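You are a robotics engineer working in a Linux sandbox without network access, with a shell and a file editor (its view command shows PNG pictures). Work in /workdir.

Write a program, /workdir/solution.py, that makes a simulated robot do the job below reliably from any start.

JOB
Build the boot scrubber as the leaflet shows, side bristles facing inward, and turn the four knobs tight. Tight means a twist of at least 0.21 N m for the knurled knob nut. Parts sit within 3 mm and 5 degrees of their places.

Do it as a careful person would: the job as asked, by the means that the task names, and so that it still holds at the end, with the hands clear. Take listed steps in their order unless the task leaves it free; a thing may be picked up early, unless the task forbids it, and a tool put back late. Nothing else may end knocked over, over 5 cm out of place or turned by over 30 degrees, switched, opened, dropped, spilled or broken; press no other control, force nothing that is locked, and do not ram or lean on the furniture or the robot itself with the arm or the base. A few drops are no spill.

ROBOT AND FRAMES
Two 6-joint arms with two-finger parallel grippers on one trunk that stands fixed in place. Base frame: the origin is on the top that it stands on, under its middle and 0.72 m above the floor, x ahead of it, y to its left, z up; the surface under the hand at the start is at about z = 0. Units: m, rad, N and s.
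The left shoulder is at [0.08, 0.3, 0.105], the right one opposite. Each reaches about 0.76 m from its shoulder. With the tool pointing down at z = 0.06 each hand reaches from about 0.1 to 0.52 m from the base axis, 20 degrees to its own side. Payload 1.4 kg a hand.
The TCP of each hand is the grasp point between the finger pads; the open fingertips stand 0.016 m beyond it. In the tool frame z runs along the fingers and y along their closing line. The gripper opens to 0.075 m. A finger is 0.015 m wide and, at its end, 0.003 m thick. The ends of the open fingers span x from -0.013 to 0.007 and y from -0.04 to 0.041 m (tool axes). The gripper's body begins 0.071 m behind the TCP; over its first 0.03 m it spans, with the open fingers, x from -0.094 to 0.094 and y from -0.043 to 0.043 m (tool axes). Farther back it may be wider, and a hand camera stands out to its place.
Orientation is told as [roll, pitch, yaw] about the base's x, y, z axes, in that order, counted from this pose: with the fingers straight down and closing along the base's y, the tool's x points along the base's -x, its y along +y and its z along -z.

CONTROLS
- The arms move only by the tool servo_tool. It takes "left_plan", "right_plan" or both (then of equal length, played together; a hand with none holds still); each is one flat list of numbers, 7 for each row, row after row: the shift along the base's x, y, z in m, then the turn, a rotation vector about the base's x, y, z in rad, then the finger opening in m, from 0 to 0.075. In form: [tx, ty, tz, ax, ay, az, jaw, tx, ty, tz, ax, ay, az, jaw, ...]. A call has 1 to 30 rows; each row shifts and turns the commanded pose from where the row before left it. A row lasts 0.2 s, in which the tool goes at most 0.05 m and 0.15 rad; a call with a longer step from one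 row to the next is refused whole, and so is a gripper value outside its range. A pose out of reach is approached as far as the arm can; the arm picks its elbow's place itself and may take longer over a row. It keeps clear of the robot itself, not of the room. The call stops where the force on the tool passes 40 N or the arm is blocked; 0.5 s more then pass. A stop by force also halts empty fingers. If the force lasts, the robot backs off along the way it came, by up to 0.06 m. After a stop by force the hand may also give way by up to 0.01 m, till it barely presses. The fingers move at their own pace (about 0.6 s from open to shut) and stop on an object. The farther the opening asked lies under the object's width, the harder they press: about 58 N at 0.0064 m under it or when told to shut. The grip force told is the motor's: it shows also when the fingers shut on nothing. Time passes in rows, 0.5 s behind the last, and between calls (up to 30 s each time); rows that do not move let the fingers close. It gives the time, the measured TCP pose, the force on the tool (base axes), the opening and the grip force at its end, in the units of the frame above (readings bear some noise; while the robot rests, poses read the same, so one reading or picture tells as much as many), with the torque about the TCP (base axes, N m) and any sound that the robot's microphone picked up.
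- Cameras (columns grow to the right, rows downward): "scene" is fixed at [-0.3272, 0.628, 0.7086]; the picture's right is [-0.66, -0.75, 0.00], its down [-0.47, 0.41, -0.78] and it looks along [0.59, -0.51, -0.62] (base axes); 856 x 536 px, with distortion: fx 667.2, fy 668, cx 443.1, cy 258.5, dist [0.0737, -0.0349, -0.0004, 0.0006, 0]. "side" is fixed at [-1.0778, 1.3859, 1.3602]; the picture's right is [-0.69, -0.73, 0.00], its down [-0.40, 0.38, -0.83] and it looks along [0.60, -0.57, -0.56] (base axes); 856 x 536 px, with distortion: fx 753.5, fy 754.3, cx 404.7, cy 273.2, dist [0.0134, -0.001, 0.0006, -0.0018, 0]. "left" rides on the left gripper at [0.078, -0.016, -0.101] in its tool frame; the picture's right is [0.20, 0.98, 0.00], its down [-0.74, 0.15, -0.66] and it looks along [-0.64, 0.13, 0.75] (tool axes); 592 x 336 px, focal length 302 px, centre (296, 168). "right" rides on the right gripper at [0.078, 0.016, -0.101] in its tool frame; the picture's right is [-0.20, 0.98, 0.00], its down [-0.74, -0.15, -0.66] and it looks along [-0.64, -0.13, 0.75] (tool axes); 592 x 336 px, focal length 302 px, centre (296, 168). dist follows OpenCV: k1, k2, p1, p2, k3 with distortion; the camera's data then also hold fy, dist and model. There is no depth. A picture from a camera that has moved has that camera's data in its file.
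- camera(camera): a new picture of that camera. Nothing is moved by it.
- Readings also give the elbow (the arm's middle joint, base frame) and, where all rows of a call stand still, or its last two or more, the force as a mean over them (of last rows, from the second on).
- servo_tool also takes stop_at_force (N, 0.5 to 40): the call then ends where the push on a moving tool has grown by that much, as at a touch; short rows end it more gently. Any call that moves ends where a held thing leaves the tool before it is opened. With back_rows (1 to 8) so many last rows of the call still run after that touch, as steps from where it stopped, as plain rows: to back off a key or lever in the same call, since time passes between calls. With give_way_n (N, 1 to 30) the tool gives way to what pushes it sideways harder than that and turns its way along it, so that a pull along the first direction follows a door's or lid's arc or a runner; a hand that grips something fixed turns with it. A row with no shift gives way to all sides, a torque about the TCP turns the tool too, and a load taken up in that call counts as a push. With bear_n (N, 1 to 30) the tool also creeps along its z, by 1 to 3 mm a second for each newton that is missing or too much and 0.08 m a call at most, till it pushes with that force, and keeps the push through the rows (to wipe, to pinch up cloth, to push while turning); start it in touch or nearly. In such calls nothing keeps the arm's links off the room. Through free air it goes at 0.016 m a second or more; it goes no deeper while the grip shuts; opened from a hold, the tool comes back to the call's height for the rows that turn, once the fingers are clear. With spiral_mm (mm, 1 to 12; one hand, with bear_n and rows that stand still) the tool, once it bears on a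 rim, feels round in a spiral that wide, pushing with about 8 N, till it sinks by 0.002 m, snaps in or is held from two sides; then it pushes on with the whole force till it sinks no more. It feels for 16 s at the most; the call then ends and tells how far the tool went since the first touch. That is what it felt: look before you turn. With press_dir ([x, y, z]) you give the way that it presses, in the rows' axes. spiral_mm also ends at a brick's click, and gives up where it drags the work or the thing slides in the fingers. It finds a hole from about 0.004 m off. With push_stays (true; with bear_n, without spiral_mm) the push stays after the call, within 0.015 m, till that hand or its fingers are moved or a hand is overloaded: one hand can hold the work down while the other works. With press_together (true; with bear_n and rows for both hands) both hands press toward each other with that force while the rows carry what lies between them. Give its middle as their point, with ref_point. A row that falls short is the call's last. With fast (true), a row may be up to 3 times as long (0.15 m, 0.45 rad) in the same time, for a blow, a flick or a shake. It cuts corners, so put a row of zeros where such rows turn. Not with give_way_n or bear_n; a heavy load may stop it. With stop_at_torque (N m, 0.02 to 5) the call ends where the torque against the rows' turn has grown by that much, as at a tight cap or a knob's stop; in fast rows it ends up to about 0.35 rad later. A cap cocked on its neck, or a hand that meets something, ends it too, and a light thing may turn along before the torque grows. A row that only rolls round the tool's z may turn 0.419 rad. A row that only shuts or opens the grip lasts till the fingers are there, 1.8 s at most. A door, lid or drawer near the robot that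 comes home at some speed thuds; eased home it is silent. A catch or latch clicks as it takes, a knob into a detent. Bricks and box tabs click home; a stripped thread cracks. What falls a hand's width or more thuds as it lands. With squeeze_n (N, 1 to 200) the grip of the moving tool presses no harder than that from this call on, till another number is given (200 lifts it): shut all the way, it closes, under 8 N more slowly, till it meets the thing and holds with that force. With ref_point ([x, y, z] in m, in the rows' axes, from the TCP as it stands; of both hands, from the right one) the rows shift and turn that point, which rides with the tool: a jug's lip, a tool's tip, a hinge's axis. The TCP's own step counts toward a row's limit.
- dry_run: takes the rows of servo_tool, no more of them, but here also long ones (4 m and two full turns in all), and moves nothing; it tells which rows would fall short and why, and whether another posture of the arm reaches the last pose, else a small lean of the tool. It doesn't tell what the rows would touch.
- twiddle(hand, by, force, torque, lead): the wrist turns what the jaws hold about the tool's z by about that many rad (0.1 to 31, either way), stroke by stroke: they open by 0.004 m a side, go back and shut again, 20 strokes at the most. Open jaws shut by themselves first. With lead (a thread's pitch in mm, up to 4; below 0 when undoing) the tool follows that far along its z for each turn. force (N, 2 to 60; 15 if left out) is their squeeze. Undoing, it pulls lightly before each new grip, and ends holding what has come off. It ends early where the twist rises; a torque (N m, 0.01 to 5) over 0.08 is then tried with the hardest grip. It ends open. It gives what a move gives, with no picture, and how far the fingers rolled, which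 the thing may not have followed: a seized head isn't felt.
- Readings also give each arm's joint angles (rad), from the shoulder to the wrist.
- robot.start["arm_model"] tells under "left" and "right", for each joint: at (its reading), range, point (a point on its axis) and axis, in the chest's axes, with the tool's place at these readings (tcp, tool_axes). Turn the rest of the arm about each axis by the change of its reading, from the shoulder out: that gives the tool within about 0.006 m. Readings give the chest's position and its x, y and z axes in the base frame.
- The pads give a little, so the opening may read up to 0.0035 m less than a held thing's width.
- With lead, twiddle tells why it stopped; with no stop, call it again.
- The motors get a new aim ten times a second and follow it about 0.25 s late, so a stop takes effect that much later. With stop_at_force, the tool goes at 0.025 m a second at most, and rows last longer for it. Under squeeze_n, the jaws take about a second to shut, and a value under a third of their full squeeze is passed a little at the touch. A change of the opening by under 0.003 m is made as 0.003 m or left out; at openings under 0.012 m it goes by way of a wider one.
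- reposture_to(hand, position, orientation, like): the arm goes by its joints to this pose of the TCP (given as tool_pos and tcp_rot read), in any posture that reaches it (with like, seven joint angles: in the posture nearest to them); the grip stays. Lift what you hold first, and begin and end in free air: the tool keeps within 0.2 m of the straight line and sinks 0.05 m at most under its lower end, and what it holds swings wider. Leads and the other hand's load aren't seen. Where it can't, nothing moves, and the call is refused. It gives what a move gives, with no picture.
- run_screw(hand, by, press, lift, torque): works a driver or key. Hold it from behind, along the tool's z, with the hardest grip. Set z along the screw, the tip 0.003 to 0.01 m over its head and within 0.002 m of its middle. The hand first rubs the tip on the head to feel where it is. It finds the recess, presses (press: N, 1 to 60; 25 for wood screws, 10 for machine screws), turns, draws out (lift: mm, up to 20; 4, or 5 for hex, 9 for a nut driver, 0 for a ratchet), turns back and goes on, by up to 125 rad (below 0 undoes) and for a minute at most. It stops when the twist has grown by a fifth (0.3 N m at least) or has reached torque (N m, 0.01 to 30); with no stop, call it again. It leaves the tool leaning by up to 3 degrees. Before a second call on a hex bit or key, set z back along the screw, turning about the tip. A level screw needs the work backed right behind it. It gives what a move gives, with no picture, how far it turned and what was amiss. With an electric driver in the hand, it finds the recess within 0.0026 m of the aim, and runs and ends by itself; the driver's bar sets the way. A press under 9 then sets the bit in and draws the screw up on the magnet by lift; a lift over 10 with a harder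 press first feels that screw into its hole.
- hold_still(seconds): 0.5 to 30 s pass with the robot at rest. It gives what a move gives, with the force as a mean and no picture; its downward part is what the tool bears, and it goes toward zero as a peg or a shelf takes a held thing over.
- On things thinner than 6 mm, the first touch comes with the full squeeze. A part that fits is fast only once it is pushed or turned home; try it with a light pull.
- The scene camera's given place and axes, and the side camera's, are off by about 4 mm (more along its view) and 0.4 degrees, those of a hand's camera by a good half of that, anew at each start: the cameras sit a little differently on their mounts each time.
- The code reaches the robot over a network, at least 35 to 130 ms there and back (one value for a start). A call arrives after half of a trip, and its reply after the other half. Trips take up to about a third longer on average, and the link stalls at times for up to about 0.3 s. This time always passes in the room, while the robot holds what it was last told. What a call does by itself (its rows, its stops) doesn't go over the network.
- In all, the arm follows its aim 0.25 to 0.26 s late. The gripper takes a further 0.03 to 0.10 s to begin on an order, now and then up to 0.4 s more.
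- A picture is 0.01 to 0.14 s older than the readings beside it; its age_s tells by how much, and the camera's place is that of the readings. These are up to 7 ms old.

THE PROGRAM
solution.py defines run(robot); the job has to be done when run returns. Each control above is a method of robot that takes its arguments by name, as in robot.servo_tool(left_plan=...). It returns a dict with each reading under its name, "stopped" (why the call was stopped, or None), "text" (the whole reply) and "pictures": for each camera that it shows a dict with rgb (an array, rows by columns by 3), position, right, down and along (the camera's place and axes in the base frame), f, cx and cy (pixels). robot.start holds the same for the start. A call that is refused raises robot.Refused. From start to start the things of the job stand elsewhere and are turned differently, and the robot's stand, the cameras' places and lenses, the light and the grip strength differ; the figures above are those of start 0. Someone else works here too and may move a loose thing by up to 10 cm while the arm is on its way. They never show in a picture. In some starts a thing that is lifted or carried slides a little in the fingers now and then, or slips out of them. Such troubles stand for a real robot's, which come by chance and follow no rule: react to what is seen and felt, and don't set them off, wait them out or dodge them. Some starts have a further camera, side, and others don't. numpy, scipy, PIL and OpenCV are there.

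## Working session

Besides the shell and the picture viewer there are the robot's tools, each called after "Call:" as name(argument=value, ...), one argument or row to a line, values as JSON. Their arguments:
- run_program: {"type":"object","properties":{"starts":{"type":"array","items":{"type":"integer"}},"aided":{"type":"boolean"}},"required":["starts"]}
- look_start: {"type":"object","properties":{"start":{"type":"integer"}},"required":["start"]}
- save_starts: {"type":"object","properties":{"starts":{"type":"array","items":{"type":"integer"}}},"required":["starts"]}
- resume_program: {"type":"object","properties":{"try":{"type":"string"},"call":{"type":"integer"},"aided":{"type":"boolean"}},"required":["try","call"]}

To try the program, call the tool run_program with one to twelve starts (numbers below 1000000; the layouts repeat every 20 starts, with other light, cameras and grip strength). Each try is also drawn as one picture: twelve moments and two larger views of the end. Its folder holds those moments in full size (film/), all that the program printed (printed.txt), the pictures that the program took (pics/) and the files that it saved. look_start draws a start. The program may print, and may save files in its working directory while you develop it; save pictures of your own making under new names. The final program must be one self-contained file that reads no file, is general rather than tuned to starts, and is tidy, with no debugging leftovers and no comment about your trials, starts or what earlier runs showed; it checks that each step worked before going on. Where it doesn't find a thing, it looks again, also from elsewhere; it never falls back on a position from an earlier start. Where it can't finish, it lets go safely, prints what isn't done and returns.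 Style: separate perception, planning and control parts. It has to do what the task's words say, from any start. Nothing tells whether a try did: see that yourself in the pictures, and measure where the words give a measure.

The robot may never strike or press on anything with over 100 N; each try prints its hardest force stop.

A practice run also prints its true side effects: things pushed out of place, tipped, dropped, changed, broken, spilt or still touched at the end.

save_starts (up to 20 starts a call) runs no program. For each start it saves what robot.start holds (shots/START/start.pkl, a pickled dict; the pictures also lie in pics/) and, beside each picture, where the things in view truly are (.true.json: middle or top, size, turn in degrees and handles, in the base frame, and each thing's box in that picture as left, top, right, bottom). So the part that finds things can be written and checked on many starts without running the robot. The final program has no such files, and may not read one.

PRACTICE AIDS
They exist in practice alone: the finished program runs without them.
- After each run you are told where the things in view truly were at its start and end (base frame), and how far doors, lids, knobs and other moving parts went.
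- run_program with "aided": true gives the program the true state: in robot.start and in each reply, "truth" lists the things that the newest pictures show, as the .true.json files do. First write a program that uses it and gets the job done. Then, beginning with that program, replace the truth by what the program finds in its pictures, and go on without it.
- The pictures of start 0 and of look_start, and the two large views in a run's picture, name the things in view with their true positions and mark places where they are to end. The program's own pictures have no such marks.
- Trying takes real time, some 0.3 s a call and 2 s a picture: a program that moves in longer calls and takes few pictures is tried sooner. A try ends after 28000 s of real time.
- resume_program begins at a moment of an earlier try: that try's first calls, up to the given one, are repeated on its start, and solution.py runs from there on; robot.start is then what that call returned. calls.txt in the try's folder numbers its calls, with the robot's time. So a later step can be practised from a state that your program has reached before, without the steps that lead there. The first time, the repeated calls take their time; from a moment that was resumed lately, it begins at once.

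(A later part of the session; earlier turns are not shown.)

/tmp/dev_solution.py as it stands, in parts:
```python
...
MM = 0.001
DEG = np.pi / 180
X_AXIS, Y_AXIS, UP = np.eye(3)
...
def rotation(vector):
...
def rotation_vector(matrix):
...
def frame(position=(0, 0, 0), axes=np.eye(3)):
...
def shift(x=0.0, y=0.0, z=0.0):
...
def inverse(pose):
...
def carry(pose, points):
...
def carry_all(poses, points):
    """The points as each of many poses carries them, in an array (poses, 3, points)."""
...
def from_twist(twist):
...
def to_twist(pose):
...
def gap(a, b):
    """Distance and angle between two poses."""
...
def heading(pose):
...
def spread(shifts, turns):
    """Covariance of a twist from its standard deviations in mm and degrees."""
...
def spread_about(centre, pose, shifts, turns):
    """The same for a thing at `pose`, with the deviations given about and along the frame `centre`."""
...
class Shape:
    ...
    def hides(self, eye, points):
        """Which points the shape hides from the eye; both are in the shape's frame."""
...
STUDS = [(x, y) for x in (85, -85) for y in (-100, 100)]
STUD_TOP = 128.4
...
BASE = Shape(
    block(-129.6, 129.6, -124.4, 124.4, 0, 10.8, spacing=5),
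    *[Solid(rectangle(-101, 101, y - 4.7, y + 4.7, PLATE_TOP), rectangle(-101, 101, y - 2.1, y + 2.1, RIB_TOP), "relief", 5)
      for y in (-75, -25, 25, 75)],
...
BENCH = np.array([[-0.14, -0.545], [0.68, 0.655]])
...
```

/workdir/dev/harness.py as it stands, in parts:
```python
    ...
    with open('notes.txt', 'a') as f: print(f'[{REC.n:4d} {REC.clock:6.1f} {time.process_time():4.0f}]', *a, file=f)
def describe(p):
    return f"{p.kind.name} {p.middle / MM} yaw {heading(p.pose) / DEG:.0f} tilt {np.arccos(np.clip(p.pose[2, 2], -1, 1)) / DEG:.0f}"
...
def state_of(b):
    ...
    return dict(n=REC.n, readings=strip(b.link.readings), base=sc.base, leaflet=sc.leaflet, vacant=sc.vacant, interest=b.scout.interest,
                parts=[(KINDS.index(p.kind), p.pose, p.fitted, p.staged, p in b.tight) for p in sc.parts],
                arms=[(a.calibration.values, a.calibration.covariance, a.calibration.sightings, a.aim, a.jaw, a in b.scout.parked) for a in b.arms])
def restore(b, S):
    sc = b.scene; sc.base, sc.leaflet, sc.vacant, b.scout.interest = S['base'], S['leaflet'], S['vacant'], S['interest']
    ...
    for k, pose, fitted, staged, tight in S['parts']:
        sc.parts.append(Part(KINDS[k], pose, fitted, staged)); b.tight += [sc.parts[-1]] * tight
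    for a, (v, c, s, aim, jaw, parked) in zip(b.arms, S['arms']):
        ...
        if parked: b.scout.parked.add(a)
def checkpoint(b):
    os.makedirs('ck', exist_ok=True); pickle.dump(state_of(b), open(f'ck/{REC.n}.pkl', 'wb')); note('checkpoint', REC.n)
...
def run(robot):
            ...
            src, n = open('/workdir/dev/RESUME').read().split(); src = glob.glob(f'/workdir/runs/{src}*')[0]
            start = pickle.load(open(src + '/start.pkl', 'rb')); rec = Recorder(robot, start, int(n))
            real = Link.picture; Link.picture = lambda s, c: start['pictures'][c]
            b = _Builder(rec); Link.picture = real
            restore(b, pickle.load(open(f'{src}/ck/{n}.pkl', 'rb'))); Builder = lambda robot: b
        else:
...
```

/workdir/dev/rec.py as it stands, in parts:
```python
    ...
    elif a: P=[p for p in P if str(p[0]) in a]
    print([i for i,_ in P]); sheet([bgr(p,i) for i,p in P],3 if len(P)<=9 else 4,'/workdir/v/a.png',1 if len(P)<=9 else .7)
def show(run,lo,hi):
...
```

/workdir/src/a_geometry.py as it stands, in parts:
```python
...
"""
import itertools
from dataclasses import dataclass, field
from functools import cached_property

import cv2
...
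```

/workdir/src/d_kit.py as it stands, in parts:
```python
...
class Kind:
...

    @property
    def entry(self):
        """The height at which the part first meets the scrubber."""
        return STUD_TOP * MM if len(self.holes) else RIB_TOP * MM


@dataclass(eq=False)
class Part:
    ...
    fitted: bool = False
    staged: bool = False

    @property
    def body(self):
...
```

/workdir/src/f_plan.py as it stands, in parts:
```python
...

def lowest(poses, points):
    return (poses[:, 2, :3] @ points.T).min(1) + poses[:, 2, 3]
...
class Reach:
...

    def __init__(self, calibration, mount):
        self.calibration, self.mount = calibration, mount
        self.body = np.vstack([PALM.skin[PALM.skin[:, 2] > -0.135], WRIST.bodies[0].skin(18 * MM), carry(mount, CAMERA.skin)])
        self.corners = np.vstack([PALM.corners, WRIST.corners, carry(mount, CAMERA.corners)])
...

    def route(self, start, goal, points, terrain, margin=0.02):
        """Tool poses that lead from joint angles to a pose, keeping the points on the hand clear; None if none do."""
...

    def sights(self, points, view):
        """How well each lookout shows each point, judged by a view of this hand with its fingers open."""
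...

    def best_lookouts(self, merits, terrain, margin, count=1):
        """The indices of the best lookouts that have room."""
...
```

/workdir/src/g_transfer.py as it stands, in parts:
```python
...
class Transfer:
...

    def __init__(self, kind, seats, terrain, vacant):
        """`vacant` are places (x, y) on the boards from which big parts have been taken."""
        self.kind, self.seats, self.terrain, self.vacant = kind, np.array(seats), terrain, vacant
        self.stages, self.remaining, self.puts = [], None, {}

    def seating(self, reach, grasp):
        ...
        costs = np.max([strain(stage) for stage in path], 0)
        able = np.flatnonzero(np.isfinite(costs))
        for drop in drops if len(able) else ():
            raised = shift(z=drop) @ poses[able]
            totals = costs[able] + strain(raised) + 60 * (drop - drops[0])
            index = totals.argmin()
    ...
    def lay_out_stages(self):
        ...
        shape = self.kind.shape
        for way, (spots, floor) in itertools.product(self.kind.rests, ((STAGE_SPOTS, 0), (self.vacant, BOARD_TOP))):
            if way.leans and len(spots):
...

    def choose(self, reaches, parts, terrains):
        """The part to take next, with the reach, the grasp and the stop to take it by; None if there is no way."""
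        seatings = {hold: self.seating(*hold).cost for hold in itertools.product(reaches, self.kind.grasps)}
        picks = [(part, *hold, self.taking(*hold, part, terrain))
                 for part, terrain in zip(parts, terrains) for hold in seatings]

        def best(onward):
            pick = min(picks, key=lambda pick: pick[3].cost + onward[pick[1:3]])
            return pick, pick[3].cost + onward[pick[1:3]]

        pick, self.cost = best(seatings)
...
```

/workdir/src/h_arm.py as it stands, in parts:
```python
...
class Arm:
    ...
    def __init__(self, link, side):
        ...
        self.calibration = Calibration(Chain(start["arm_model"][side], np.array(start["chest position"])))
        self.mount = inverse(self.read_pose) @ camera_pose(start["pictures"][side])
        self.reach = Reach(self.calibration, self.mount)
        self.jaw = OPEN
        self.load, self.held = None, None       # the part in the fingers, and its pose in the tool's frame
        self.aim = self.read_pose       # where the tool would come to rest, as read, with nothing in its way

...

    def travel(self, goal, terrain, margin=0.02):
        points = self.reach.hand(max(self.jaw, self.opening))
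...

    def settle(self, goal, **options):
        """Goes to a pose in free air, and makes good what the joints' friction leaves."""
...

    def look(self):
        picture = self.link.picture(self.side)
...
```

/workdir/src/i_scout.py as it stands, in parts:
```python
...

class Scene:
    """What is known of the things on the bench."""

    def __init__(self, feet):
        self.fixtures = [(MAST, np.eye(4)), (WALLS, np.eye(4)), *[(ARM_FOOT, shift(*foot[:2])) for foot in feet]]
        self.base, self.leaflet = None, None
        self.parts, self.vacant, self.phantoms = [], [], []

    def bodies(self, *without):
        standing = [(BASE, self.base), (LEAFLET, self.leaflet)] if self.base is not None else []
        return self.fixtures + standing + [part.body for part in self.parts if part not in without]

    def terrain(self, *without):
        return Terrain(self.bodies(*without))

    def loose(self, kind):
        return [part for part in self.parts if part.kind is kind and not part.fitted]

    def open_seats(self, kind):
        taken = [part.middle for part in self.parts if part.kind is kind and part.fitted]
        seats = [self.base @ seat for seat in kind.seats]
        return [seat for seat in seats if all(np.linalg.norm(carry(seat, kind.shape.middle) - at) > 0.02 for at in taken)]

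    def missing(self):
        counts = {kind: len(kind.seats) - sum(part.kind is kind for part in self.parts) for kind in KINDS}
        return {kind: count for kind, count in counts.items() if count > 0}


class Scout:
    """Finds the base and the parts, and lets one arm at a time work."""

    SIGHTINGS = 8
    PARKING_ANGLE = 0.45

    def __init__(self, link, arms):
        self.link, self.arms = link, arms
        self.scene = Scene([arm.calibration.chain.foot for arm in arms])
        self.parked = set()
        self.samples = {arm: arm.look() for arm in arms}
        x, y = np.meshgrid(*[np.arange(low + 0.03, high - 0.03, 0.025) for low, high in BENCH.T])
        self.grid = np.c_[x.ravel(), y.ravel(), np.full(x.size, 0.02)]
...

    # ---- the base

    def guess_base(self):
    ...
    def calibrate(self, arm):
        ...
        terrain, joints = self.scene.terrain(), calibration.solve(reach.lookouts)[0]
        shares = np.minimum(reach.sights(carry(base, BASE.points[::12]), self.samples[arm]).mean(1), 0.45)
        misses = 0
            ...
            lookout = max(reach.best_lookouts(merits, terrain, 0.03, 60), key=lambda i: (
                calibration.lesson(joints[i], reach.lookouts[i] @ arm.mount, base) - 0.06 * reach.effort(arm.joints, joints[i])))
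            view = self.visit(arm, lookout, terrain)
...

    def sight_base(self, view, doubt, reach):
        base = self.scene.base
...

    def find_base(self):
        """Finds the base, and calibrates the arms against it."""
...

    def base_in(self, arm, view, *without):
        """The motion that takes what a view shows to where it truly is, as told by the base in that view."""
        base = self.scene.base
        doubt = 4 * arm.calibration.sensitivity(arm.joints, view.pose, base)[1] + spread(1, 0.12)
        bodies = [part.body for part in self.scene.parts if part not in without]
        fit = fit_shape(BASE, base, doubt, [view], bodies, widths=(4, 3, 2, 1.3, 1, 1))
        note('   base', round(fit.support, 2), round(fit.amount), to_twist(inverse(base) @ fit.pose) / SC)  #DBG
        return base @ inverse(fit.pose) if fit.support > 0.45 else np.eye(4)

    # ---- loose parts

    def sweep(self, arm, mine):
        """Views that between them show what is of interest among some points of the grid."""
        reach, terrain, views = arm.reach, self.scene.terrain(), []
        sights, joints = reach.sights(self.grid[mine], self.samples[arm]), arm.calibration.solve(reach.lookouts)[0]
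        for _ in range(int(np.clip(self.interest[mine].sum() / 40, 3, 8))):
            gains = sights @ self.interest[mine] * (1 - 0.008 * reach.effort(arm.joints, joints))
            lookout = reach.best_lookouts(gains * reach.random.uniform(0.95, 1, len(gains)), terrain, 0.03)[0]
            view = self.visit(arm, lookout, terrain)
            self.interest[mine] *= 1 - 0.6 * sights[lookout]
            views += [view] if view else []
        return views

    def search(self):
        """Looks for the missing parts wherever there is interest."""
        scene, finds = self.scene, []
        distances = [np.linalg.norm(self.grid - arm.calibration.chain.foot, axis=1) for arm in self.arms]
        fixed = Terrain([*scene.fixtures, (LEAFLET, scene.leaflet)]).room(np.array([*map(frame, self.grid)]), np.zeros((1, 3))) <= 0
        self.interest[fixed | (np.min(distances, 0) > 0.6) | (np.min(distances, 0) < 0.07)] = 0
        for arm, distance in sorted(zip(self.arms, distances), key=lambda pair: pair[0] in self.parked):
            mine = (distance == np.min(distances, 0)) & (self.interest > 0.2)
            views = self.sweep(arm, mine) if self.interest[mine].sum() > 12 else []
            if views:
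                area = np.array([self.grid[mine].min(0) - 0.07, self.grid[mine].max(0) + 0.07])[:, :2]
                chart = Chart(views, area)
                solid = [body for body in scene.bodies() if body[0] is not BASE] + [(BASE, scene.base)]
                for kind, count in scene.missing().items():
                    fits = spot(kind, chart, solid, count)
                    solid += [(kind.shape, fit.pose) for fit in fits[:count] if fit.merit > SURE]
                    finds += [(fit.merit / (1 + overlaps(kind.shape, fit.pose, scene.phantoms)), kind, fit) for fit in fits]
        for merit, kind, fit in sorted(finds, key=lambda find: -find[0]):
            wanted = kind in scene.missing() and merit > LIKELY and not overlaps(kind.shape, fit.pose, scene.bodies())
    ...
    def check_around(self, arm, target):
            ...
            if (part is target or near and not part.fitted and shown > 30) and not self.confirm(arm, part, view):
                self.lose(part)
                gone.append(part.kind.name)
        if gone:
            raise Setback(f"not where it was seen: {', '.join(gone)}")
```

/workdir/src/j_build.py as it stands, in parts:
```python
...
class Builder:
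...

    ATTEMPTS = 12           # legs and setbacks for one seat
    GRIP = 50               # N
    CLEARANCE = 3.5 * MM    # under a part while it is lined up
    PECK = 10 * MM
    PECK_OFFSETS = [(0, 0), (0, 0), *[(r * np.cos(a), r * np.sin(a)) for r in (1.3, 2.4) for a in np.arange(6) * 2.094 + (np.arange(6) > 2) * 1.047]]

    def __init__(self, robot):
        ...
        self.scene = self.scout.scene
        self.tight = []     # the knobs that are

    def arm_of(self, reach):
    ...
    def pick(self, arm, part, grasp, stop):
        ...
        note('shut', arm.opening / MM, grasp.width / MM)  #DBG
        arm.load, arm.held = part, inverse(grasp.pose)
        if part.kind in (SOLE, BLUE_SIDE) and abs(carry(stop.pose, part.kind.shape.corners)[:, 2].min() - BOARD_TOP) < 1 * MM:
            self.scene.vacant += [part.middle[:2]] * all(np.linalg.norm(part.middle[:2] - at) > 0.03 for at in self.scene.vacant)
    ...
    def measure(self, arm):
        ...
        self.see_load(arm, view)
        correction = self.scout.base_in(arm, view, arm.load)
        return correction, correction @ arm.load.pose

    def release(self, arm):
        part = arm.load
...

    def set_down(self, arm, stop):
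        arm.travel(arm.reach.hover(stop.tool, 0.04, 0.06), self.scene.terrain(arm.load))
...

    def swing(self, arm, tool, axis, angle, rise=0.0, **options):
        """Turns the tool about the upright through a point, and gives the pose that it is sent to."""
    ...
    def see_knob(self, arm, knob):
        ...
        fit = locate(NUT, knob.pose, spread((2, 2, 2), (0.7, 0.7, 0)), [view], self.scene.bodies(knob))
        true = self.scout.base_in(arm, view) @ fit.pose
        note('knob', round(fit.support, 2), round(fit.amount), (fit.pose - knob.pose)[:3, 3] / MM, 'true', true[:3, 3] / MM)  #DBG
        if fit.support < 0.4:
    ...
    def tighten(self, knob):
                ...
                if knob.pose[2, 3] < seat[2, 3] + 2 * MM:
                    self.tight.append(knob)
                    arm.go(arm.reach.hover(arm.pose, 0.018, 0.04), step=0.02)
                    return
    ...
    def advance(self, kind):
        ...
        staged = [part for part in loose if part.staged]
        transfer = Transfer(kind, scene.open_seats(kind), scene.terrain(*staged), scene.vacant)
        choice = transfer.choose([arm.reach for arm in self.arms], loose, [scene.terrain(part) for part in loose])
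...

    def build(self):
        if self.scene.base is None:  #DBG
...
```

```bash
cd /workdir; python - <<'E'
def edit(path, *pairs):
    s=open(path).read()
    for a,b in pairs:
        assert s.count(a)==1,(path,a,s.count(a))
        s=s.replace(a,b)
    open(path,'w').write(s)
open('/workdir/dev/ed.py','w').write('''def edit(path, *pairs):
    path='/workdir/src/'+path+'.py' if '/' not in path else path
    s=open(path).read()
    for a,b in pairs:
        assert s.count(a)==1,(path,a,s.count(a))
        s=s.replace(a,b)
    open(path,'w').write(s)
def between(path, first, last, new):
    """replace from the start of `first` up to (not including) `last`"""
    path='/workdir/src/'+path+'.py' if '/' not in path else path
    s=open(path).read(); assert s.count(first)==1,(first,s.count(first)); i=s.index(first); j=s.index(last,i+1) if last else len(s)
    open(path,'w').write(s[:i]+new+s[j:])
''')
import sys; sys.path.insert(0,'dev')
from ed import *
edit('a_geometry',('import itertools\nfrom dataclasses import dataclass, field\n','import itertools\nfrom collections import Counter\nfrom dataclasses import dataclass\n'))
edit('f_plan',
('''    def __init__(self, calibration, mount):
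        self.calibration, self.mount = calibration, mount
''','''    def __init__(self, calibration, mount, view):
        """`mount` is the camera's pose in the tool's frame, and `view` one of its views with the fingers open."""
        self.calibration, self.mount, self.view = calibration, mount, view
        self.clear = cv2.erode(view.clear, np.ones((21, 21)), borderValue=0)
'''))
between('f_plan','    def sights(self','    def best_lookouts','''    def sights(self, tools, points):
        """How well the camera shows each point when the tool is at each pose."""
        cameras = tools @ self.mount
        x, y, depth = carry_all(np.linalg.inv(cameras), points).transpose(1, 0, 2)
        pixels = self.view.centre + self.view.focal * np.stack([x, y], -1) / np.maximum(depth, 1e-3)[..., None]
        distance = np.sqrt(x ** 2 + y ** 2 + depth ** 2)
        steepness = (cameras[:, 2, 3, None] - points[:, 2]) / distance
        quality = np.clip(steepness * 2.5 - 1.1, 0, 1) * np.clip(1.9 - distance / 0.28, 0, 1)
        return sample(self.clear, np.clip(pixels, -9, 999)) * quality

''')
edit('f_plan',('''    def route(self''','''    def above(self, tool, points, terrain):
        """The tool raised till the points on the hand are clear of everything, or as nearly as it reaches."""
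        poses = np.array([shift(z=height) @ tool for height in np.arange(0, 0.16, 0.004)])
        poses = poses[:1 + np.cumprod(self.calibration.solve(poses[1:])[1] > 0).sum()]
        return poses[np.argmax(np.minimum(terrain.room(poses, points), 0.0139))]

    def route(self'''))
edit('g_transfer',
('''    def __init__(self, kind, seats, terrain, vacant):
        """`vacant` are places (x, y) on the boards from which big parts have been taken."""
        self.kind, self.seats, self.terrain, self.vacant = kind, np.array(seats), terrain, vacant
''','''    def __init__(self, kind, scene, terrain):
        self.kind, self.scene, self.terrain = kind, scene, terrain
        self.seats = np.array(scene.open_seats(kind))
'''),
('''        able = np.flatnonzero(np.isfinite(costs))
''','''        costs += 1.2 * np.exp(-reach.sights(shift(z=above) @ poses @ grasp.pose, self.scene.marks).mean(1) / 0.05)
        able = np.flatnonzero(np.isfinite(costs))
'''),
('60 * (drop - drops[0])','35 * (drop - drops[0])'),
('(self.vacant, BOARD_TOP)','(self.scene.vacant, BOARD_TOP)'),
('''    def choose(self, reaches, parts, terrains):
        """The part to take next, with the reach, the grasp and the stop to take it by; None if there is no way."""
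''','''    def choose(self, reaches, parts, setbacks):
        """The part to take next, with the reach, the grasp and the stop to take it by; None if there is no way.

        `setbacks` counts those that each part, and each pair of reach and grasp, have led to.
        """
'''),
('''                 for part, terrain in zip(parts, terrains) for hold in seatings]
''','''                 for part, terrain in zip(parts, map(self.scene.terrain, parts)) for hold in seatings]
'''),
('''            pick = min(picks, key=lambda pick: pick[3].cost + onward[pick[1:3]])
            return pick, pick[3].cost + onward[pick[1:3]]
''','''            costs = [stop.cost + onward[reach, grasp] + 0.5 * (setbacks[part] + setbacks[reach, grasp])
                     for part, reach, grasp, stop in picks]
            return picks[np.argmin(costs)], min(costs)
'''))
edit('h_arm',
('''        self.mount = inverse(self.read_pose) @ camera_pose(start["pictures"][side])
        self.reach = Reach(self.calibration, self.mount)
''','''        view = self.view(start["pictures"][side])
        self.reach = Reach(self.calibration, inverse(self.pose) @ view.pose, view)
'''))
between('h_arm','    def travel(self','    def settle','''    def points(self):
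        """Points all over the hand and its load, in the tool's frame."""
        points = self.reach.hand(max(self.jaw, self.opening))
        return np.vstack([points, carry(self.held, self.load.kind.shape.skin)]) if self.load else points

    def rise(self, terrain):
        """Goes straight up, if the hand or its load isn't clear of everything."""
        goal = self.reach.above(self.pose, self.points(), terrain)
        if gap(goal, self.pose)[0] > 1 * MM:
            note('rise', self.side, (goal - self.pose)[2, 3] / MM)  #DBG
            self.go(shift(z=2 * MM) @ goal, step=0.015, touching=True)

    def travel(self, goal, terrain, margin=0.02):
        self.rise(terrain)
        path = self.reach.route(self.joints, goal, self.points(), terrain, margin)
        note('travel', self.side, goal[:3, 3] / MM, path and len(path))  #DBG
        if path is None:
            raise Setback(f"the {self.side} arm has no free way")
        self.go(*path)

''')
between('h_arm','    def look(self',None,'''    def view(self, picture):
        tool = self.pose
        return View(picture, self.calibration.camera(self.joints, camera_pose(picture)),
                    [*fingers(tool, self.opening), (PALM, tool)])

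    def look(self):
        return self.view(self.link.picture(self.side))


''')
# move Scene into the planning part
s=open('src/i_scout.py').read()
i=s.index('class Scene:'); j=s.index('class Scout:')
open('src/i_scout.py','w').write(s[:i]+s[j:])
scene='''class Scene:
    """What is known of the things on the bench."""

    def __init__(self, feet):
        self.fixtures = [(MAST, np.eye(4)), (WALLS, np.eye(4)), *[(ARM_FOOT, shift(*foot[:2])) for foot in feet]]
        self.base, self.leaflet = None, None
        self.parts = []
        self.vacant = []        # places (x, y) on the boards from which big parts have been taken
        self.phantoms = []      # bodies of parts that a closer look didn't show

    @property
    def marks(self):
        """Points along the edges of the base."""
        return carry(self.base, BASE.points[::12])

    def bodies(self, *without):
        standing = [(BASE, self.base), (LEAFLET, self.leaflet)] if self.base is not None else []
        return self.fixtures + standing + [part.body for part in self.parts if part not in without]

    def terrain(self, *without):
        return Terrain(self.bodies(*without))

    def move_base(self, pose):
        for part in self.parts:
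            if part.fitted:
                part.pose = pose @ inverse(self.base) @ part.pose
        self.base = pose

    def loose(self, kind):
        return [part for part in self.parts if part.kind is kind and not part.fitted]

    def open_seats(self, kind):
        taken = [part.middle for part in self.parts if part.kind is kind and part.fitted]
        seats = [self.base @ seat for seat in kind.seats]
        return [seat for seat in seats if all(np.linalg.norm(carry(seat, kind.shape.middle) - at) > 0.02 for at in taken)]

    def missing(self):
        counts = {kind: len(kind.seats) - sum(part.kind is kind for part in self.parts) for kind in KINDS}
        return {kind: count for kind, count in counts.items() if count > 0}


'''
edit('f_plan',('def lowest(poses',scene+'def lowest(poses'))
edit('i_scout',
('''        self.samples = {arm: arm.look() for arm in arms}
''',''),
('reach.sights(carry(base, BASE.points[::12]), self.samples[arm])','reach.sights(reach.lookouts, self.scene.marks)'),
('reach.lookouts[i] @ arm.mount','reach.lookouts[i] @ reach.mount'),
('reach.sights(self.grid[mine], self.samples[arm])','reach.sights(reach.lookouts, self.grid[mine])'),
('''    # ---- the base
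''','''    def view_of(self, points, *without):
        """An arm and its view from where it sees some points, and the base as well."""
        terrain, options = self.scene.terrain(), []
        bodies = [(shape, inverse(pose)) for shape, pose in self.scene.bodies(*without) if shape is not BASE]
        for arm in self.arms:
            reach = arm.reach
            efforts = reach.effort(arm.joints, arm.calibration.solve(reach.lookouts)[0]) + 25 * (arm in self.parked)
            merits = reach.sights(reach.lookouts, points).mean(1) * reach.random.uniform(0.85, 1, len(efforts))
            merits *= (0.2 + np.minimum(reach.sights(reach.lookouts, self.scene.marks).mean(1), 0.4)) * (1 - 0.01 * efforts)
            for lookout in reach.best_lookouts(merits, terrain, 0.03, 12):
                eye = (reach.lookouts[lookout] @ reach.mount)[:3, 3]
                hidden = np.any([shape.hides(carry(back, eye), carry(back, points)) for shape, back in bodies], 0)
                options.append((merits[lookout] * (1 - hidden.mean()), arm, lookout))
        for _, arm, lookout in sorted(options, key=lambda option: -option[0])[:4]:
            view = self.visit(arm, lookout, terrain)
            if view:
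                return arm, view
        raise Setback("no place to look from was reached")

    # ---- the base
'''))
between('i_scout','    def sight_base','    def find_base','''    def sight_base(self, view, doubt, reach, *without):
        """The best fit of the base that lies within `reach` pixels of where it is expected."""
        base, bodies = self.scene.base, [part.body for part in self.scene.parts if part not in without]
        fits = [fit_shape(BASE, start, doubt + spread(2, 0.5), [view], bodies, (6, 4, 3, 2, 1.3, 1, 1), base)
                for start in [base, *snap(view, BASE, base, reach, 3)]]
        return max(fits, key=lambda fit: fit.support)

''')
between('i_scout','    def base_in','    # ---- loose parts','''    def base_in(self, arm, view, *without):
        """The motion that takes what a view shows to its place against the base; None if the base has moved."""
        base, bodies = self.scene.base, [part.body for part in self.scene.parts if part not in without]
        if outline(view, BASE, base, bodies).weights.sum() < 20:
            return np.eye(4)
        doubt = 4 * arm.calibration.sensitivity(arm.joints, view.pose, base)[1] + spread(1.2, (0.12, 0.12, 0.2))
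        fit = fit_shape(BASE, base, doubt, [view], bodies, widths=(4, 3, 2, 1.3, 1, 1))
        if fit.support < 0.75:
            other = self.sight_base(view, doubt + self.SLIDING, 45, *without)
            fit = other if other.support > fit.support + 0.1 else fit
        note('   base', round(fit.support, 2), round(fit.amount), to_twist(inverse(base) @ fit.pose) / SC, round(self.slide(fit.pose) / MM, 1))  #DBG
        return base @ inverse(fit.pose) if fit.support > 0.55 and self.slide(fit.pose) < 4 * MM else None

    def slide(self, pose):
        """How far the studs would have slid if the base stood at a pose."""
        studs = np.c_[STUDS, np.full(4, STUD_TOP / 2)] * MM
        return np.linalg.norm((carry(pose, studs) - carry(self.scene.base, studs))[:, :2], axis=1).max()

    def follow_base(self):
        """Makes sure of where the base stands, and finds it anew if it has moved."""
        scene = self.scene
        known = scene.base

        def guesses():
            yield known
            yield from self.guess_base()

        for guess in guesses():
            scene.move_base(guess)
            seen = 0
            for attempt in range(6):
                arm, view = self.view_of(scene.marks)
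                doubt = 4 * arm.calibration.doubt(arm.joints, view.pose, scene.base) + spread(0.3, 0.05)
                fit = self.sight_base(view, doubt + self.SLIDING, 60)
                note('follow', round(fit.support, 2), round(fit.amount), to_twist(inverse(scene.base) @ fit.pose) / SC)  #DBG
                if fit.support > 0.66 and fit.amount > 80:
                    twist = self.SLIDING @ np.linalg.solve(doubt + self.SLIDING, to_twist(inverse(scene.base) @ fit.pose))
                    seen += 1
                    pose = scene.base @ from_twist(twist / seen)
                    if scene.base is known and self.slide(pose) < 1.5 * MM:
                        return
                    scene.move_base(pose)
                    if seen == 4:
                        note('BASE NOW', pose[:3, 3] / MM, heading(pose) / DEG)  #DBG
                        return
                elif attempt - seen >= 2:
                    break
        raise Failure("the scrubber's base was lost from sight")

''')
edit('i_scout',
('''    PARKING_ANGLE = 0.45
''','''    PARKING_ANGLE = 0.45
    SLIDING = spread((8, 8, 0), (0, 0, 3))      # of a base that may have been pushed
'''),
('''                    finds += [(fit.merit / (1 + overlaps(kind.shape, fit.pose, scene.phantoms)), kind, fit) for fit in fits]
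''','''                    for fit in fits:
                        refuted = sum(overlaps(kind.shape, fit.pose, [body]) for body in scene.phantoms if body[0] is kind.shape)
                        on_bench = ((fit.pose[:2, 3] > BENCH[0]) & (fit.pose[:2, 3] < BENCH[1])).all()
                        finds.append((fit.merit * on_bench / (1 + refuted), kind, fit))
'''),
('''                self.lose(part)
                gone.append(part.kind.name)
        if gone:
            raise Setback(f"not where it was seen: {', '.join(gone)}")
''','''                self.lose(part)
                self.scene.phantoms.append(part.body)
                gone.append(part.kind.name)
        if gone:
            raise Setback(f"not where it was seen: {', '.join(gone)}")

    # ---- fitted parts

    def inspect(self, part):
        """Makes sure that a part lies on the seat that it was let go over."""
        kind, best = part.kind, None
        for _ in range(3):
            arm, view = self.view_of(carry(part.pose, kind.shape.points[::4]), part)
            correction = self.base_in(arm, view)
            if correction is None or self.slide(correction @ self.scene.base) > 2.5 * MM:
                self.follow_base()
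                continue
            view.pose = correction @ view.pose
            prior = spread_about(frame(part.middle), part.pose, (1.5, 1.5, 4), (2, 2, 1))
            fit = locate(kind, part.pose, prior, [view], self.scene.bodies(part))
            misses = np.linalg.norm(carry(fit.pose, kind.marks) - carry(part.pose, kind.marks), axis=1)
            note('VERIFY', kind.name, round(fit.support, 2), round(fit.amount), (fit.pose - part.pose)[:3, 3] / MM, misses / MM)  #DBG
            if fit.support > 0.5:
                if misses.max() < 3.5 * MM:
                    return
                best = fit
        part.fitted = False
        if best is None:
            self.lose(part)
            raise Setback(f"the {kind.name} doesn't show on its seat")
        part.pose = best.pose
        raise Setback(f"the {kind.name} isn't down on its seat")
'''))
edit('d_kit',('''    @property
    def entry(self):''','''    @property
    def marks(self):
        """The points by which the part is lined up."""
        return self.holes if len(self.holes) else np.array([[-0.1, 0, 0], [0.1, 0, 0]])

    @property
    def entry(self):'''))
E
grep -n "arm.mount\|samples" src/*.py
```

```text
(no output)
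```

```bash
cd /workdir; python - <<'E'
import sys; sys.path.insert(0,'dev')
from ed import *
between('j_build','    ATTEMPTS = 12','    def __init__','''    ATTEMPTS = 12           # legs and setbacks for one seat
    GRIP = 50               # N
    CLEARANCE = 3.5 * MM    # under a part while it is lined up
    OFFSETS = [(0, 0), (0, 0), (1.2, 0), (-1.2, 0), (0, 1), (0, -1), (2.4, 0), (-2.4, 0), (3.6, 0), (-3.6, 0)]

''')
edit('j_build',
('''        self.tight = []     # the knobs that are
''','''        self.setbacks = Counter()       # that each part, and each pair of reach and grasp, has led to
'''),
('''        arm.load, arm.held = part, inverse(grasp.pose)
''','''        arm.load, arm.held, arm.origin = part, inverse(grasp.pose), tool
'''),
('''        correction = self.scout.base_in(arm, view, arm.load)
''','''        correction = self.scout.base_in(arm, view, arm.load)
        if correction is None:
            raise Setback("the base isn't where it was")
'''))
between('j_build','    def set_down','    def swing','''    def set_down(self, arm, stop, measure=True):
        arm.travel(arm.reach.hover(stop.tool, 0.04, 0.06), self.scene.terrain(arm.load))
        if measure:
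            self.see_load(arm, arm.look())
        tool = stop.pose @ inverse(arm.held)
        arm.settle(shift(z=0.008) @ tool, step=0.02)
        arm.go(shift(z=-1 * MM) @ tool, step=0.004, touching=True)
        part = self.release(arm)
        part.pose, part.staged = toppled(part.kind, stop.pose), True
        arm.go(drawn_back(tool, 0.02), arm.reach.hover(tool, 0.04, 0.06), step=0.02)
        if not self.scout.confirm(arm, part, arm.look()):
            self.scout.lose(part)
            raise Setback(f"the {part.kind.name} didn't stay where it was set down")
        part.pose = settled(part.kind, part.pose)

    # ---- fitting

    def line_up(self, arm, target):
        """Brings the held part to a pose over the base. Gives the tool's pose for that, and the correction of `measure`."""
        kind = arm.load.kind
        tolerance = (0.5 if kind is NUT else 0.8 if kind is SPACER else 1.2) * MM
        for _ in range(5):
            correction, pose = self.measure(arm)
            goal = inverse(correction) @ target @ inverse(arm.held)
            misses = carry(pose, kind.marks) - carry(target, kind.marks)
            note('  line', (misses / MM).round(1).tolist(), rotation_vector(pose[:3, :3] @ target[:3, :3].T) / DEG)  #DBG
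            if np.linalg.norm(misses[:, :2], axis=1).max() < tolerance and np.abs(misses[:, 2]).max() < 2.5 * MM:
                break
            arm.settle(goal, step=0.02)
        return goal, correction

    def offsets(self, arm):
        """Shifts to try, most of them along the camera's line of sight, where its measure is weakest."""
        sight = arm.pose[:3, :3] @ arm.reach.mount[:3, 3]
        axes = rotation(UP * np.arctan2(sight[1], sight[0]))
        return [frame(axes[:, :2] @ offset * MM) for offset in self.OFFSETS]

    def enter(self, arm, stop):
        """Gets the held part started on its studs or between its ribs. Gives the motion that corrects the tool's poses."""
        kind = arm.load.kind
        entry = shift(z=kind.entry - stop.pose[2, 3]) @ stop.pose
        heights = (0.012, 0.028) if len(kind.holes) else (0.04, 0.05)
        depth, enough = (7 * MM, 1.5 * MM) if kind is NUT else (11 * MM, 3 * MM if kind is SOLE else 5 * MM)
        arm.travel(arm.reach.hover(entry @ inverse(arm.held), *heights), self.scene.terrain(arm.load))
        correction, _ = self.measure(arm)
        arm.settle(inverse(correction) @ shift(z=self.CLEARANCE) @ entry @ inverse(arm.held), step=0.02)
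        for offset in self.offsets(arm):
            target = offset @ shift(z=self.CLEARANCE) @ entry
            goal, correction = self.line_up(arm, target)
            arm.go(shift(z=-self.CLEARANCE - depth) @ goal, step=0.004, touching=True)
            pose = self.measure(arm)[1]
            reached = kind.entry - carry(pose, kind.marks)[:, 2].max()
            note('peck', kind.name, offset[:2, 3] / MM, 'seen', (kind.entry - carry(pose, kind.marks)[:, 2]) / MM, 'at', (pose[:2, 3] - entry[:2, 3]) / MM)  #DBG
            if reached > enough and np.linalg.norm((pose - target)[:2, 3]) < 3 * MM:
                return correction
            arm.go(shift(z=2 * MM) @ goal, step=0.008)
        raise Setback(f"the {kind.name} doesn't go on")

    def lower(self, arm, tool):
        """Slides the held part down its studs till the tool is at a pose, and rocks it free where it catches."""
        def height():
            return (arm.pose - tool)[2, 3]

        offsets = self.offsets(arm)[1:]
        while offsets:
            goal = max(height() - 0.03, -1.5 * MM)
            arm.go(offsets[0] @ shift(z=goal) @ tool, step=0.012, touching=True)
            note('  lower', round(goal / MM), to_twist(inverse(shift(z=goal) @ tool) @ arm.pose) / SC, round((height() - goal) / MM, 1), arm.reading('wrist_force'))  #DBG
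            if height() - goal > 11 * MM:
                offsets.pop(0)
                arm.go(shift(z=height() + 8 * MM) @ tool, step=0.012, touching=True)
            elif goal < 0:
                return
        raise Setback(f"the {arm.load.kind.name} sticks on its way down")

    def fit_on(self, arm, stop):
        kind = arm.load.kind
        tool = inverse(self.enter(arm, stop)) @ stop.pose @ inverse(arm.held)
        if len(kind.holes):
            self.lower(arm, tool)
        part = self.release(arm)
        part.pose, part.fitted = shift(z=stop.seat[2, 3] - stop.pose[2, 3]) @ stop.pose, True
        arm.go(shift(z=0.02) @ tool, step=0.012, touching=True)
        arm.rise(self.scene.terrain())
        self.scout.inspect(part)

    # ---- knobs

''')
edit('j_build',
('''        true = self.scout.base_in(arm, view) @ fit.pose
''','''        correction = self.scout.base_in(arm, view)
        if correction is None:
            raise Setback("the base isn't where it was")
        true = correction @ fit.pose
'''),
('''                    self.tight.append(knob)
''','''                    knob.tight = True
'''))
between('j_build','        transfer = Transfer(kind, scene.open_seats','    def build(self','''        transfer = Transfer(kind, scene, scene.terrain(*staged))
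        choice = transfer.choose([arm.reach for arm in self.arms], loose, self.setbacks)
        if choice is None:
            for part in loose:
                self.scout.lose(part)
            raise Setback(f"no way was found to take a {kind.name} to its seat")
        part, reach, grasp, stop = choice
        note('PICK', self.arm_of(reach).side, describe(part), 'grasp', kind.grasps.index(grasp), 'cost', round(transfer.cost, 1), round(stop.cost, 1))  #DBG
        try:
            self.convey(self.arm_of(reach), part, grasp, stop, transfer)
        except Setback:
            self.setbacks.update([part, (reach, grasp)])
            raise

    def convey(self, arm, part, grasp, stop, transfer):
        self.pick(arm, part, grasp, stop)
        transfer.terrain = self.scene.terrain(part)
        stop = transfer.destination(arm.reach, Grasp(inverse(arm.held), grasp.width, precise=grasp.precise))
        if np.isinf(stop.cost):
            raise Setback(f"the {part.kind.name} can't be brought anywhere as it is held")
        note('TO', stop.seat is not None, stop.pose[:3, 3] / MM, round(stop.cost, 1))  #DBG
        if stop.seat is None:
            self.set_down(arm, stop)
        elif part.kind is NUT:
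            self.start_knob(arm, stop)
        else:
            self.fit_on(arm, stop)

    def unload(self, arm):
        """Sets down what the hand holds, on the bare bench or else where it came from."""
        part = arm.load
        arm.grip(0)
        part.pose = arm.pose @ arm.held
        if arm.opening < 1.5 * MM:
            arm.load = None
            self.scout.lose(part)
            return
        transfer = Transfer(part.kind, self.scene, self.scene.terrain(part))
        stop = transfer.nearest_stage(arm.reach, Grasp(inverse(arm.held), arm.opening))
        if np.isinf(stop.cost):
            stop = Stop(0, shift(z=2 * MM) @ arm.origin @ arm.held, arm.origin)
        self.set_down(arm, stop, measure=False)

    def recover(self):
        """Frees the hands after a setback, and makes sure of the base."""
        for _ in range(4):
            try:
                for arm in self.arms:
                    if arm.load:
                        self.unload(arm)
                    arm.rise(self.scene.terrain())
                self.scout.follow_base()
                return
            except Setback as setback:
                print(setback)
                note('SETBACK in recovery', setback)  #DBG
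        raise Failure("the hands couldn't be freed")

    def loose_knobs(self):
        return [part for part in self.scene.parts if part.kind is NUT and part.fitted and not part.tight]

''')
edit('d_kit',('''    staged: bool = False
''','''    staged: bool = False
    tight: bool = False
'''))
edit('h_arm',('''        self.aim = self.read_pose ''','''        self.origin = None                      # the tool's pose when it took that part
        self.aim = self.read_pose '''))
edit('/workdir/dev/harness.py',('p in b.tight','p.tight'),("Part(KINDS[k], pose, fitted, staged)); b.tight += [sc.parts[-1]] * tight","Part(KINDS[k], pose, fitted, staged, tight))"),
("            real = Link.picture; Link.picture = lambda s, c: start['pictures'][c]\n            b = _Builder(rec); Link.picture = real\n","            b = _Builder(rec)\n"))
E
bash dev/build.sh
cat > dev/nt.sh <<'E'
#!/bin/bash
# nt.sh RUN [pattern to drop]: compact notes
for d in /workdir/runs/$1*; do echo "== $d"; grep -v "travel\|checkpoint\|  load\|   base\|  line\|  lower\|confirm\|skip\| down \|shut\|sight\|\] cal\|guess${2:+\\|$2}" $d/notes.txt | sed 's/^\[ *\([0-9]*\)[^]]*\]/\1/' | tr -s ' ' | cut -c1-${W:-170}; done
E
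chmod +x dev/nt.sh
```

```text
2159 solution.py
```

Call:
run_program(
  starts=[3],
)

```text
start 3: the program ran to its end; ended at 986 s after 640 calls; force stops 0; side effects: none; picture: runs/016_start3/film.png
truly, at the start (base frame, m): scrubber base middle [0.325, 0.058, 0.064], turned -90.0 degrees; red sole brush middle [0.28, 0.233, 0.029], turned -90.0 degrees; red sole brush middle [0.28, 0.301, 0.029], turned -90.0 degrees; red sole brush middle [0.28, 0.369, 0.029], turned -90.0 degrees; scraper bar middle [0.28, 0.434, 0.023], turned 0.0 degrees; scraper bar middle [0.28, 0.49, 0.023], turned 0.0 degrees; spacer sleeve middle [0.411, 0.313, 0.021], turned 9.0 degrees; spacer sleeve middle [0.462, 0.486, 0.021], turned -3.0 degrees; spacer sleeve middle [0.485, 0.338, 0.021], turned 168.0 degrees; spacer sleeve middle [0.416, 0.253, 0.021], turned -20.0 degrees; blue side brush middle [0.28, -0.124, 0.025], turned -90.0 degrees; blue side brush middle [0.28, -0.204, 0.025], turned 90.0 degrees; yellow side brush middle [0.28, -0.284, 0.025], turned -90.0 degrees; yellow side brush middle [0.28, -0.364, 0.025], turned 90.0 degrees; knurled knob nut middle [0.452, -0.104, 0.022], turned 147.0 degrees; knurled knob nut middle [0.445, -0.202, 0.022], turned -90.0 degrees
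truly, at the end (base frame, m): scrubber base middle [0.325, 0.058, 0.064], turned -90.0 degrees; red sole brush middle [0.325, 0.109, 0.03], turned -90.0 degrees; red sole brush middle [0.12, -0.025, 0.019], turned 0.0 degrees; red sole brush middle [0.325, 0.008, 0.03], turned -90.0 degrees; scraper bar middle [0.28, 0.434, 0.023], turned 0.0 degrees; scraper bar middle [0.28, 0.49, 0.023], turned 0.0 degrees; spacer sleeve middle [0.411, 0.313, 0.021], turned 9.0 degrees; spacer sleeve middle [0.462, 0.486, 0.021], turned -3.0 degrees; spacer sleeve middle [0.485, 0.338, 0.021], turned 168.0 degrees; spacer sleeve middle [0.412, 0.193, 0.009], turned 94.0 degrees; blue side brush middle [0.28, -0.124, 0.025], turned -90.0 degrees; blue side brush middle [0.28, -0.204, 0.025], turned 90.0 degrees; yellow side brush middle [0.28, -0.284, 0.025], turned -90.0 degrees; yellow side brush middle [0.28, -0.364, 0.025], turned 90.0 degrees; knurled knob nut middle [0.452, -0.104, 0.022], turned 147.0 degrees; knurled knob nut middle [0.445, -0.202, 0.022], turned -90.0 degrees
the red sole brush isn't down on its seat; trying again
the left arm was stopped: stopped in row 5 (left hand): the held thing left the tool; the commanded pose is now the measured one; trying again
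the red sole brush isn't in the fingers as it should be; trying again
the fingers didn't get round the red sole brush; trying again
the red sole brush isn't down on its seat; trying again
the fingers didn't get round the red sole brush; trying again
the fingers didn't get round the red sole brush; trying again
no way was found to take a red sole brush to its seat; trying again
the red sole brush isn't in the fingers as it should be; trying again
the red sole brush isn't in the fingers as it should be; trying again
the red sole brush isn't in the fingers as it should be; trying again
the red sole brush isn't in the fingers as it should be; trying again
the red sole brush isn't in the fingers as it should be; trying again
the fingers didn't get round the red sole brush; trying again
the red sole brush isn't in the fingers as it should be; trying again
not where it was seen: red sole brush; trying again
Not done: no further red sole brush was found.
```

```bash
cd /workdir; dev/nt.sh 016 "find" | head -50; grep -A12 "PICK" runs/016_start3/notes.txt | sed -n '28,75p' | cut -c1-150
```

```text
== /workdir/runs/016_start3
40 base [325.2 59.2 0. ] 0.11970439280810778
73 PICK left red sole brush [279.7 233.3 29. ] yaw 0 tilt 0 grasp 2 cost 0.3 0.2
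81 TO True [325.1 109.2 10. ] 0.1
92 peck red sole brush [0. 0.] seen [6.7 3.1] at [ 1.6 -0.4]
94 rise left 16.0
97 VERIFY red sole brush 0.76 124 [ 1.2 -3.3 10.4] [ 7.9 14. ]
99 VERIFY red sole brush 0.79 136 [ 1.7 -3.4 11. ] [10.4 12.8]
101 VERIFY red sole brush 0.72 124 [ 1.1 -3.1 7.3] [9.3 6.7]
103 follow 0.9 529 [ 1.4 0.6 0.4 -0.1 -0. 0.2]
105 follow 0.91 584 [-1.3 -0.7 0.3 0. 0. -0.2]
107 follow 0.91 575 [-0.8 -0.5 0.4 0. 0.1 -0.1]
109 follow 0.9 699 [-1.4 -0.7 0.7 -0.1 0.3 -0.2]
109 BASE NOW [325.6 59.4 0. ] 0.12058959614072547
109 PICK left red sole brush [279.3 369.5 31.3] yaw -0 tilt 3 grasp 3 cost 0.6 0.3
117 TO True [325.7 9.4 10. ] 0.3
124 peck red sole brush [0. 0.] seen [5.8 3.8] at [0.3 0.2]
126 rise left 20.000000000000004
129 VERIFY red sole brush 0.91 87 [1. 0.5 0.7] [1.2 2.2]
129 PICK left red sole brush [281.2 302.2 29.8] yaw 0 tilt 6 grasp 9 cost 2.5 0.2
137 TO True [325.6 59.4 10. ] 2.3
138 TEXT ['stopped in row 5 (left hand): the held thing left the tool; the commanded pose is now the measured one']
138 SETBACK the left arm was stopped: stopped in row 5 (left hand): the held thing left the tool; the commanded pose is now the measured one
141 follow 0.89 516 [-0.9 -0.6 -0.1 -0. 0. -0.1]
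151 PICK left red sole brush [290.5 220.5 37.1] yaw 173 tilt 9 grasp 17 cost 2.9 0.6
158 SETBACK the red sole brush isn't in the fingers as it should be
167 follow 0.88 481 [-0.5 -0.8 -0.1 -0.1 0.2 0. ]
167 PICK left red sole brush [280.7 377.8 29. ] yaw -0 tilt 0 grasp 10 cost 2.8 0.1
172 SETBACK the fingers didn't get round the red sole brush
172 rise left 24.0
175 follow 0.88 513 [-0.3 0.1 0.2 0. 0.1 0. ]
175 PICK left red sole brush [326.5 107.3 37.3] yaw 0 tilt 3 grasp 2 cost 3.4 0.3
183 TO True [325.5 109.4 10. ] 0.2
190 peck red sole brush [0. 0.] seen [-1.3 -1.2] at [ 1.9 -1.4]
194 peck red sole brush [0. 0.] seen [-1.3 -0.6] at [ 1.7 -1.3]
217 peck red sole brush [-1.2 -0.3] seen [-0.8 -0.5] at [ 0.3 -2.9]
237 peck red sole brush [1.2 0.3] seen [ 0.5 -14.5] at [ 1.6 24.8]
256 peck red sole brush [ 0.3 -1. ] seen [-10.8 -1.3] at [-7.7 -4. ]
276 peck red sole brush [-0.3 1. ] seen [ 2.6 -0.8] at [0.8 0.1]
288 peck red sole brush [-2.3 -0.6] seen [2.1 1.8] at [-3.3 -0.4]
305 peck red sole brush [2.3 0.6] seen [6.5 4.3] at [2.4 0.3]
307 rise left 20.000000000000004
310 VERIFY red sole brush 0.79 80 [ 0.1 -3.6 1. ] [3.7 3.9]
312 VERIFY red sole brush 0.75 84 [ 0.9 -3.8 5. ] [4.5 8.5]
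314 VERIFY red sole brush 0.74 84 [ 0.9 -3.8 5.1] [4.5 8.6]
316 follow 0.87 496 [-0.8 -0.4 0.5 0. 0. -0.1]
316 PICK left red sole brush [284.5 374.9 30.8] yaw -0 tilt 2 grasp 3 cost 3.2 0.1
321 SETBACK the fingers didn't get round the red sole brush
321 rise left 24.0
324 follow 0.82 594 [-1.4 -0.7 0.8 -0. 0.3 -0.1]
--
[ 129  247.3   62] PICK left red sole brush [281.2 302.2  29.8] yaw 0 tilt 6 grasp 9 cost 2.5 0.2
[ 129  247.3   62] travel left [281.1 311.6 115.3] 16
[ 131  250.7   62] confirm red sole brush 0.92 50 [-0.7  0.8  0.4] [ 1.4 -0.5  0.1]
[ 133  252.1   62] confirm red sole brush 0.92 54 [-0.5 -0.7  0.2] [ 1.8 -0.  -0.2]
[ 134  253.7   62] down [ 0.3  0.8 -0.8  0.1 -0.2 -0. ]
[ 135  255.2   62] shut 29.7 31.0
[ 137  256.9   62]   load red sole brush 1.0 17 [-0.   0.2  0.  -0.1  0.  -0. ]
[ 137  256.9   62] TO True [325.6  59.4  10. ] 2.3
[ 137  256.9   62] travel left [325.6  59.3 104. ] 20
[ 138  259.2   62] TEXT ['stopped in row 5 (left hand): the held thing left the tool; the commanded pose is now the measured one']
[ 138  259.2   62] SETBACK the left arm was stopped: stopped in row 5 (left hand): the held thing left the tool; the commanded pose is now the measure
[ 139  260.0   63] travel left [323.5  85.2 146.7] 14
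[ 141  263.4   64] follow 0.89 516 [-0.9 -0.6 -0.1 -0.   0.  -0.1]
--
[ 151  274.7   67] PICK left red sole brush [290.5 220.5  37.1] yaw 173 tilt 9 grasp 17 cost 2.9 0.6
[ 151  274.7   67] travel left [315.7 210.6 126.5] 13
[ 153  280.1   67] confirm red sole brush 0.67 28 [0.9 2.7 0.2] [ 0.5 -0.2 -0.7]
[ 155  281.6   67] confirm red sole brush 0.6 29 [ 3.6 -0.2  2.4] [-0.4 -2.7  0.6]
[ 156  283.4   67] down [-1.5  0.4 -1.8 -0.1 -0.2  0. ]
[ 157  284.9   67] shut 15.0 31.0
[ 158  286.5   67] SETBACK the red sole brush isn't in the fingers as it should be
[ 159  287.4   68] travel left [307.9 370.8 104.8] 11
[ 165  295.7   68] confirm red sole brush 0.59 23 [1.4 7.  1.1] [ 0.2 -1.2 -0. ]
[ 165  295.7   69] travel left [332.9 118.2 185.2] 16
[ 167  299.4   70] follow 0.88 481 [-0.5 -0.8 -0.1 -0.1  0.2  0. ]
[ 167  299.4   70] checkpoint 167
[ 167  299.4   70] PICK left red sole brush [280.7 377.8  29. ] yaw -0 tilt 0 grasp 10 cost 2.8 0.1
[ 167  299.4   70] travel left [279.3 377.8 114.8] 16
[ 169  303.4   70] confirm scraper bar 0.7 126 [-0.2  0.1  0.4] [-0.6  0.4  0.4]
[ 169  303.4   70] confirm red sole brush 0.68 32 [ 3.4 -0.5  1.5] [ 0.2 -1.8 -0.6]
[ 171  305.0   70] confirm scraper bar 0.77 128 [-0.  -1.5  0.5] [ 0.8 -0.1 -0.4]
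[ 171  305.0   70] confirm red sole brush 0.82 33 [ 0.4 -2.4  0.3] [-0.1 -0.4  0.3]
[ 172  306.6   70] down [ -3.1   1.  -12.2  -0.1  -0.    0.3]
[ 172  306.6   70] SETBACK the fingers didn't get round the red sole brush
[ 172  306.6   70] rise left 24.0
[ 173  308.3   71] travel left [323.5  85.2 146.7] 21
[ 175  311.9   72] follow 0.88 513 [-0.3  0.1  0.2  0.   0.1  0. ]
[ 175  311.9   72] checkpoint 175
[ 175  311.9   73] PICK left red sole brush [326.5 107.3  37.3] yaw 0 tilt 3 grasp 2 cost 3.4 0.3
[ 175  311.9   73] travel left [296.6 112.1 123.5] 10
[ 177  315.8   73] confirm red sole brush 0.76 48 [2.8 1.1 2.7] [ 1.5 -0.   0.7]
[ 179  317.2   73] confirm red sole brush 0.69 38 [ 0.2 -0.2  1.6] [ 0.2  1.1 -0. ]
[ 180  318.9   73] down [-0.5  0.6 -1.4 -0.1 -0.2  0. ]
[ 181  319.9   73] shut 29.4 31.0
[ 183  321.5   73]   load red sole brush 0.99 24 [-0.1  0.1  3.2  0.2 -4.3  0.6]
[ 183  321.5   73] TO True [325.5 109.4  10. ] 0.2
[ 183  321.5   73] travel left [295.7 109.  107.2] 3
```

```bash
cd /workdir/dev; cat > rp.py <<'E'
"""offline replay: builder(run, ck) and view(b, C, call)"""
import rec
from core import *
import glob,os
SC = np.array([MM] * 3 + [DEG] * 3)
import core
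def note(*a): print(*a)
core.note=note; core.SC=SC
src=open('/workdir/dev/harness.py').read()
exec(src[src.index('def describe'):src.index('def jt')],core.__dict__); exec(src[src.index('def restore'):src.index('def checkpoint')],core.__dict__)
describe=core.describe
np.set_printoptions(precision=1)
class Fake: pass
def cks(run): return sorted(int(os.path.basename(f)[:-4]) for f in glob.glob(rec.rundir(run)+'/ck/*.pkl'))
def builder(run,call):
    d=rec.rundir(run); rb=Fake(); rb.start=pickle.load(open(d+'/start.pkl','rb')); b=Builder(rb)
    k=[c for c in cks(run) if c<=call]
    if k: core.restore(b,pickle.load(open(f'{d}/ck/{k[-1]}.pkl','rb')))
    b.C=rec.calls(run); return b
def view(b,call):
    n,kw,r=b.C[call]; side=kw['camera']; arm=[a for a in b.arms if a.side==side][0]
    i=call
    while 'left_tool_pos' not in b.C[i][2]: i-=1
    b.link.readings=b.C[i][2]
    return arm,arm.view(rec.pic(r['pictures'][side]))
def out(ims,cols=2,S=1): sheet(ims,cols,'/workdir/v/a.png',S)
E
cat > t15.py <<'E'
from rp import *
b=builder('016',73); ims=[]
p=[p for p in b.scene.parts if p.kind is SOLE and abs(p.middle[1]-.233)<.01][0]; p.pose=b.scene.base@SOLE.seats[2]
for c in (97,101):
    arm,v=view(b,c); v.pose=b.scout.base_in(arm,v)@v.pose
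    prior = spread_about(frame(p.middle), p.pose, (1.5, 1.5, 4), (2, 2, 1))
    f=locate(SOLE,p.pose,prior,[v],b.scene.bodies(p)); g=fit_shape(SOLE.shape,p.pose,prior,[v],b.scene.bodies(p))
    print(f.support,f.amount,(f.pose-p.pose)[:3,3]/MM,g.support,g.amount,(g.pose-p.pose)[:3,3]/MM)
    ims+=[overlay(v,[(SOLE.shape,q)],bodies=b.scene.bodies(p),S=1.6,gamma=.8) for q in (p.pose,f.pose)]
out(ims)
E
python t15.py
```

```text
   base 0.9 586 [0.8 1.  0.5 0.  0.  0.2] 1.7
0.762134888634377 124.14464921332265 [ 1.2 -3.3 10.4] 0.5775519363493166 98.48699249112053 [ 1.6 -2.5 10.7]
   base 0.9 585 [0.5 0.9 0.1 0.  0.1 0.2] 1.4
0.7244959461736896 123.99864877545448 [ 1.1 -3.1  7.3] 0.6302894949695984 100.78055773896878 [-0.2 -0.2  3.3]
```

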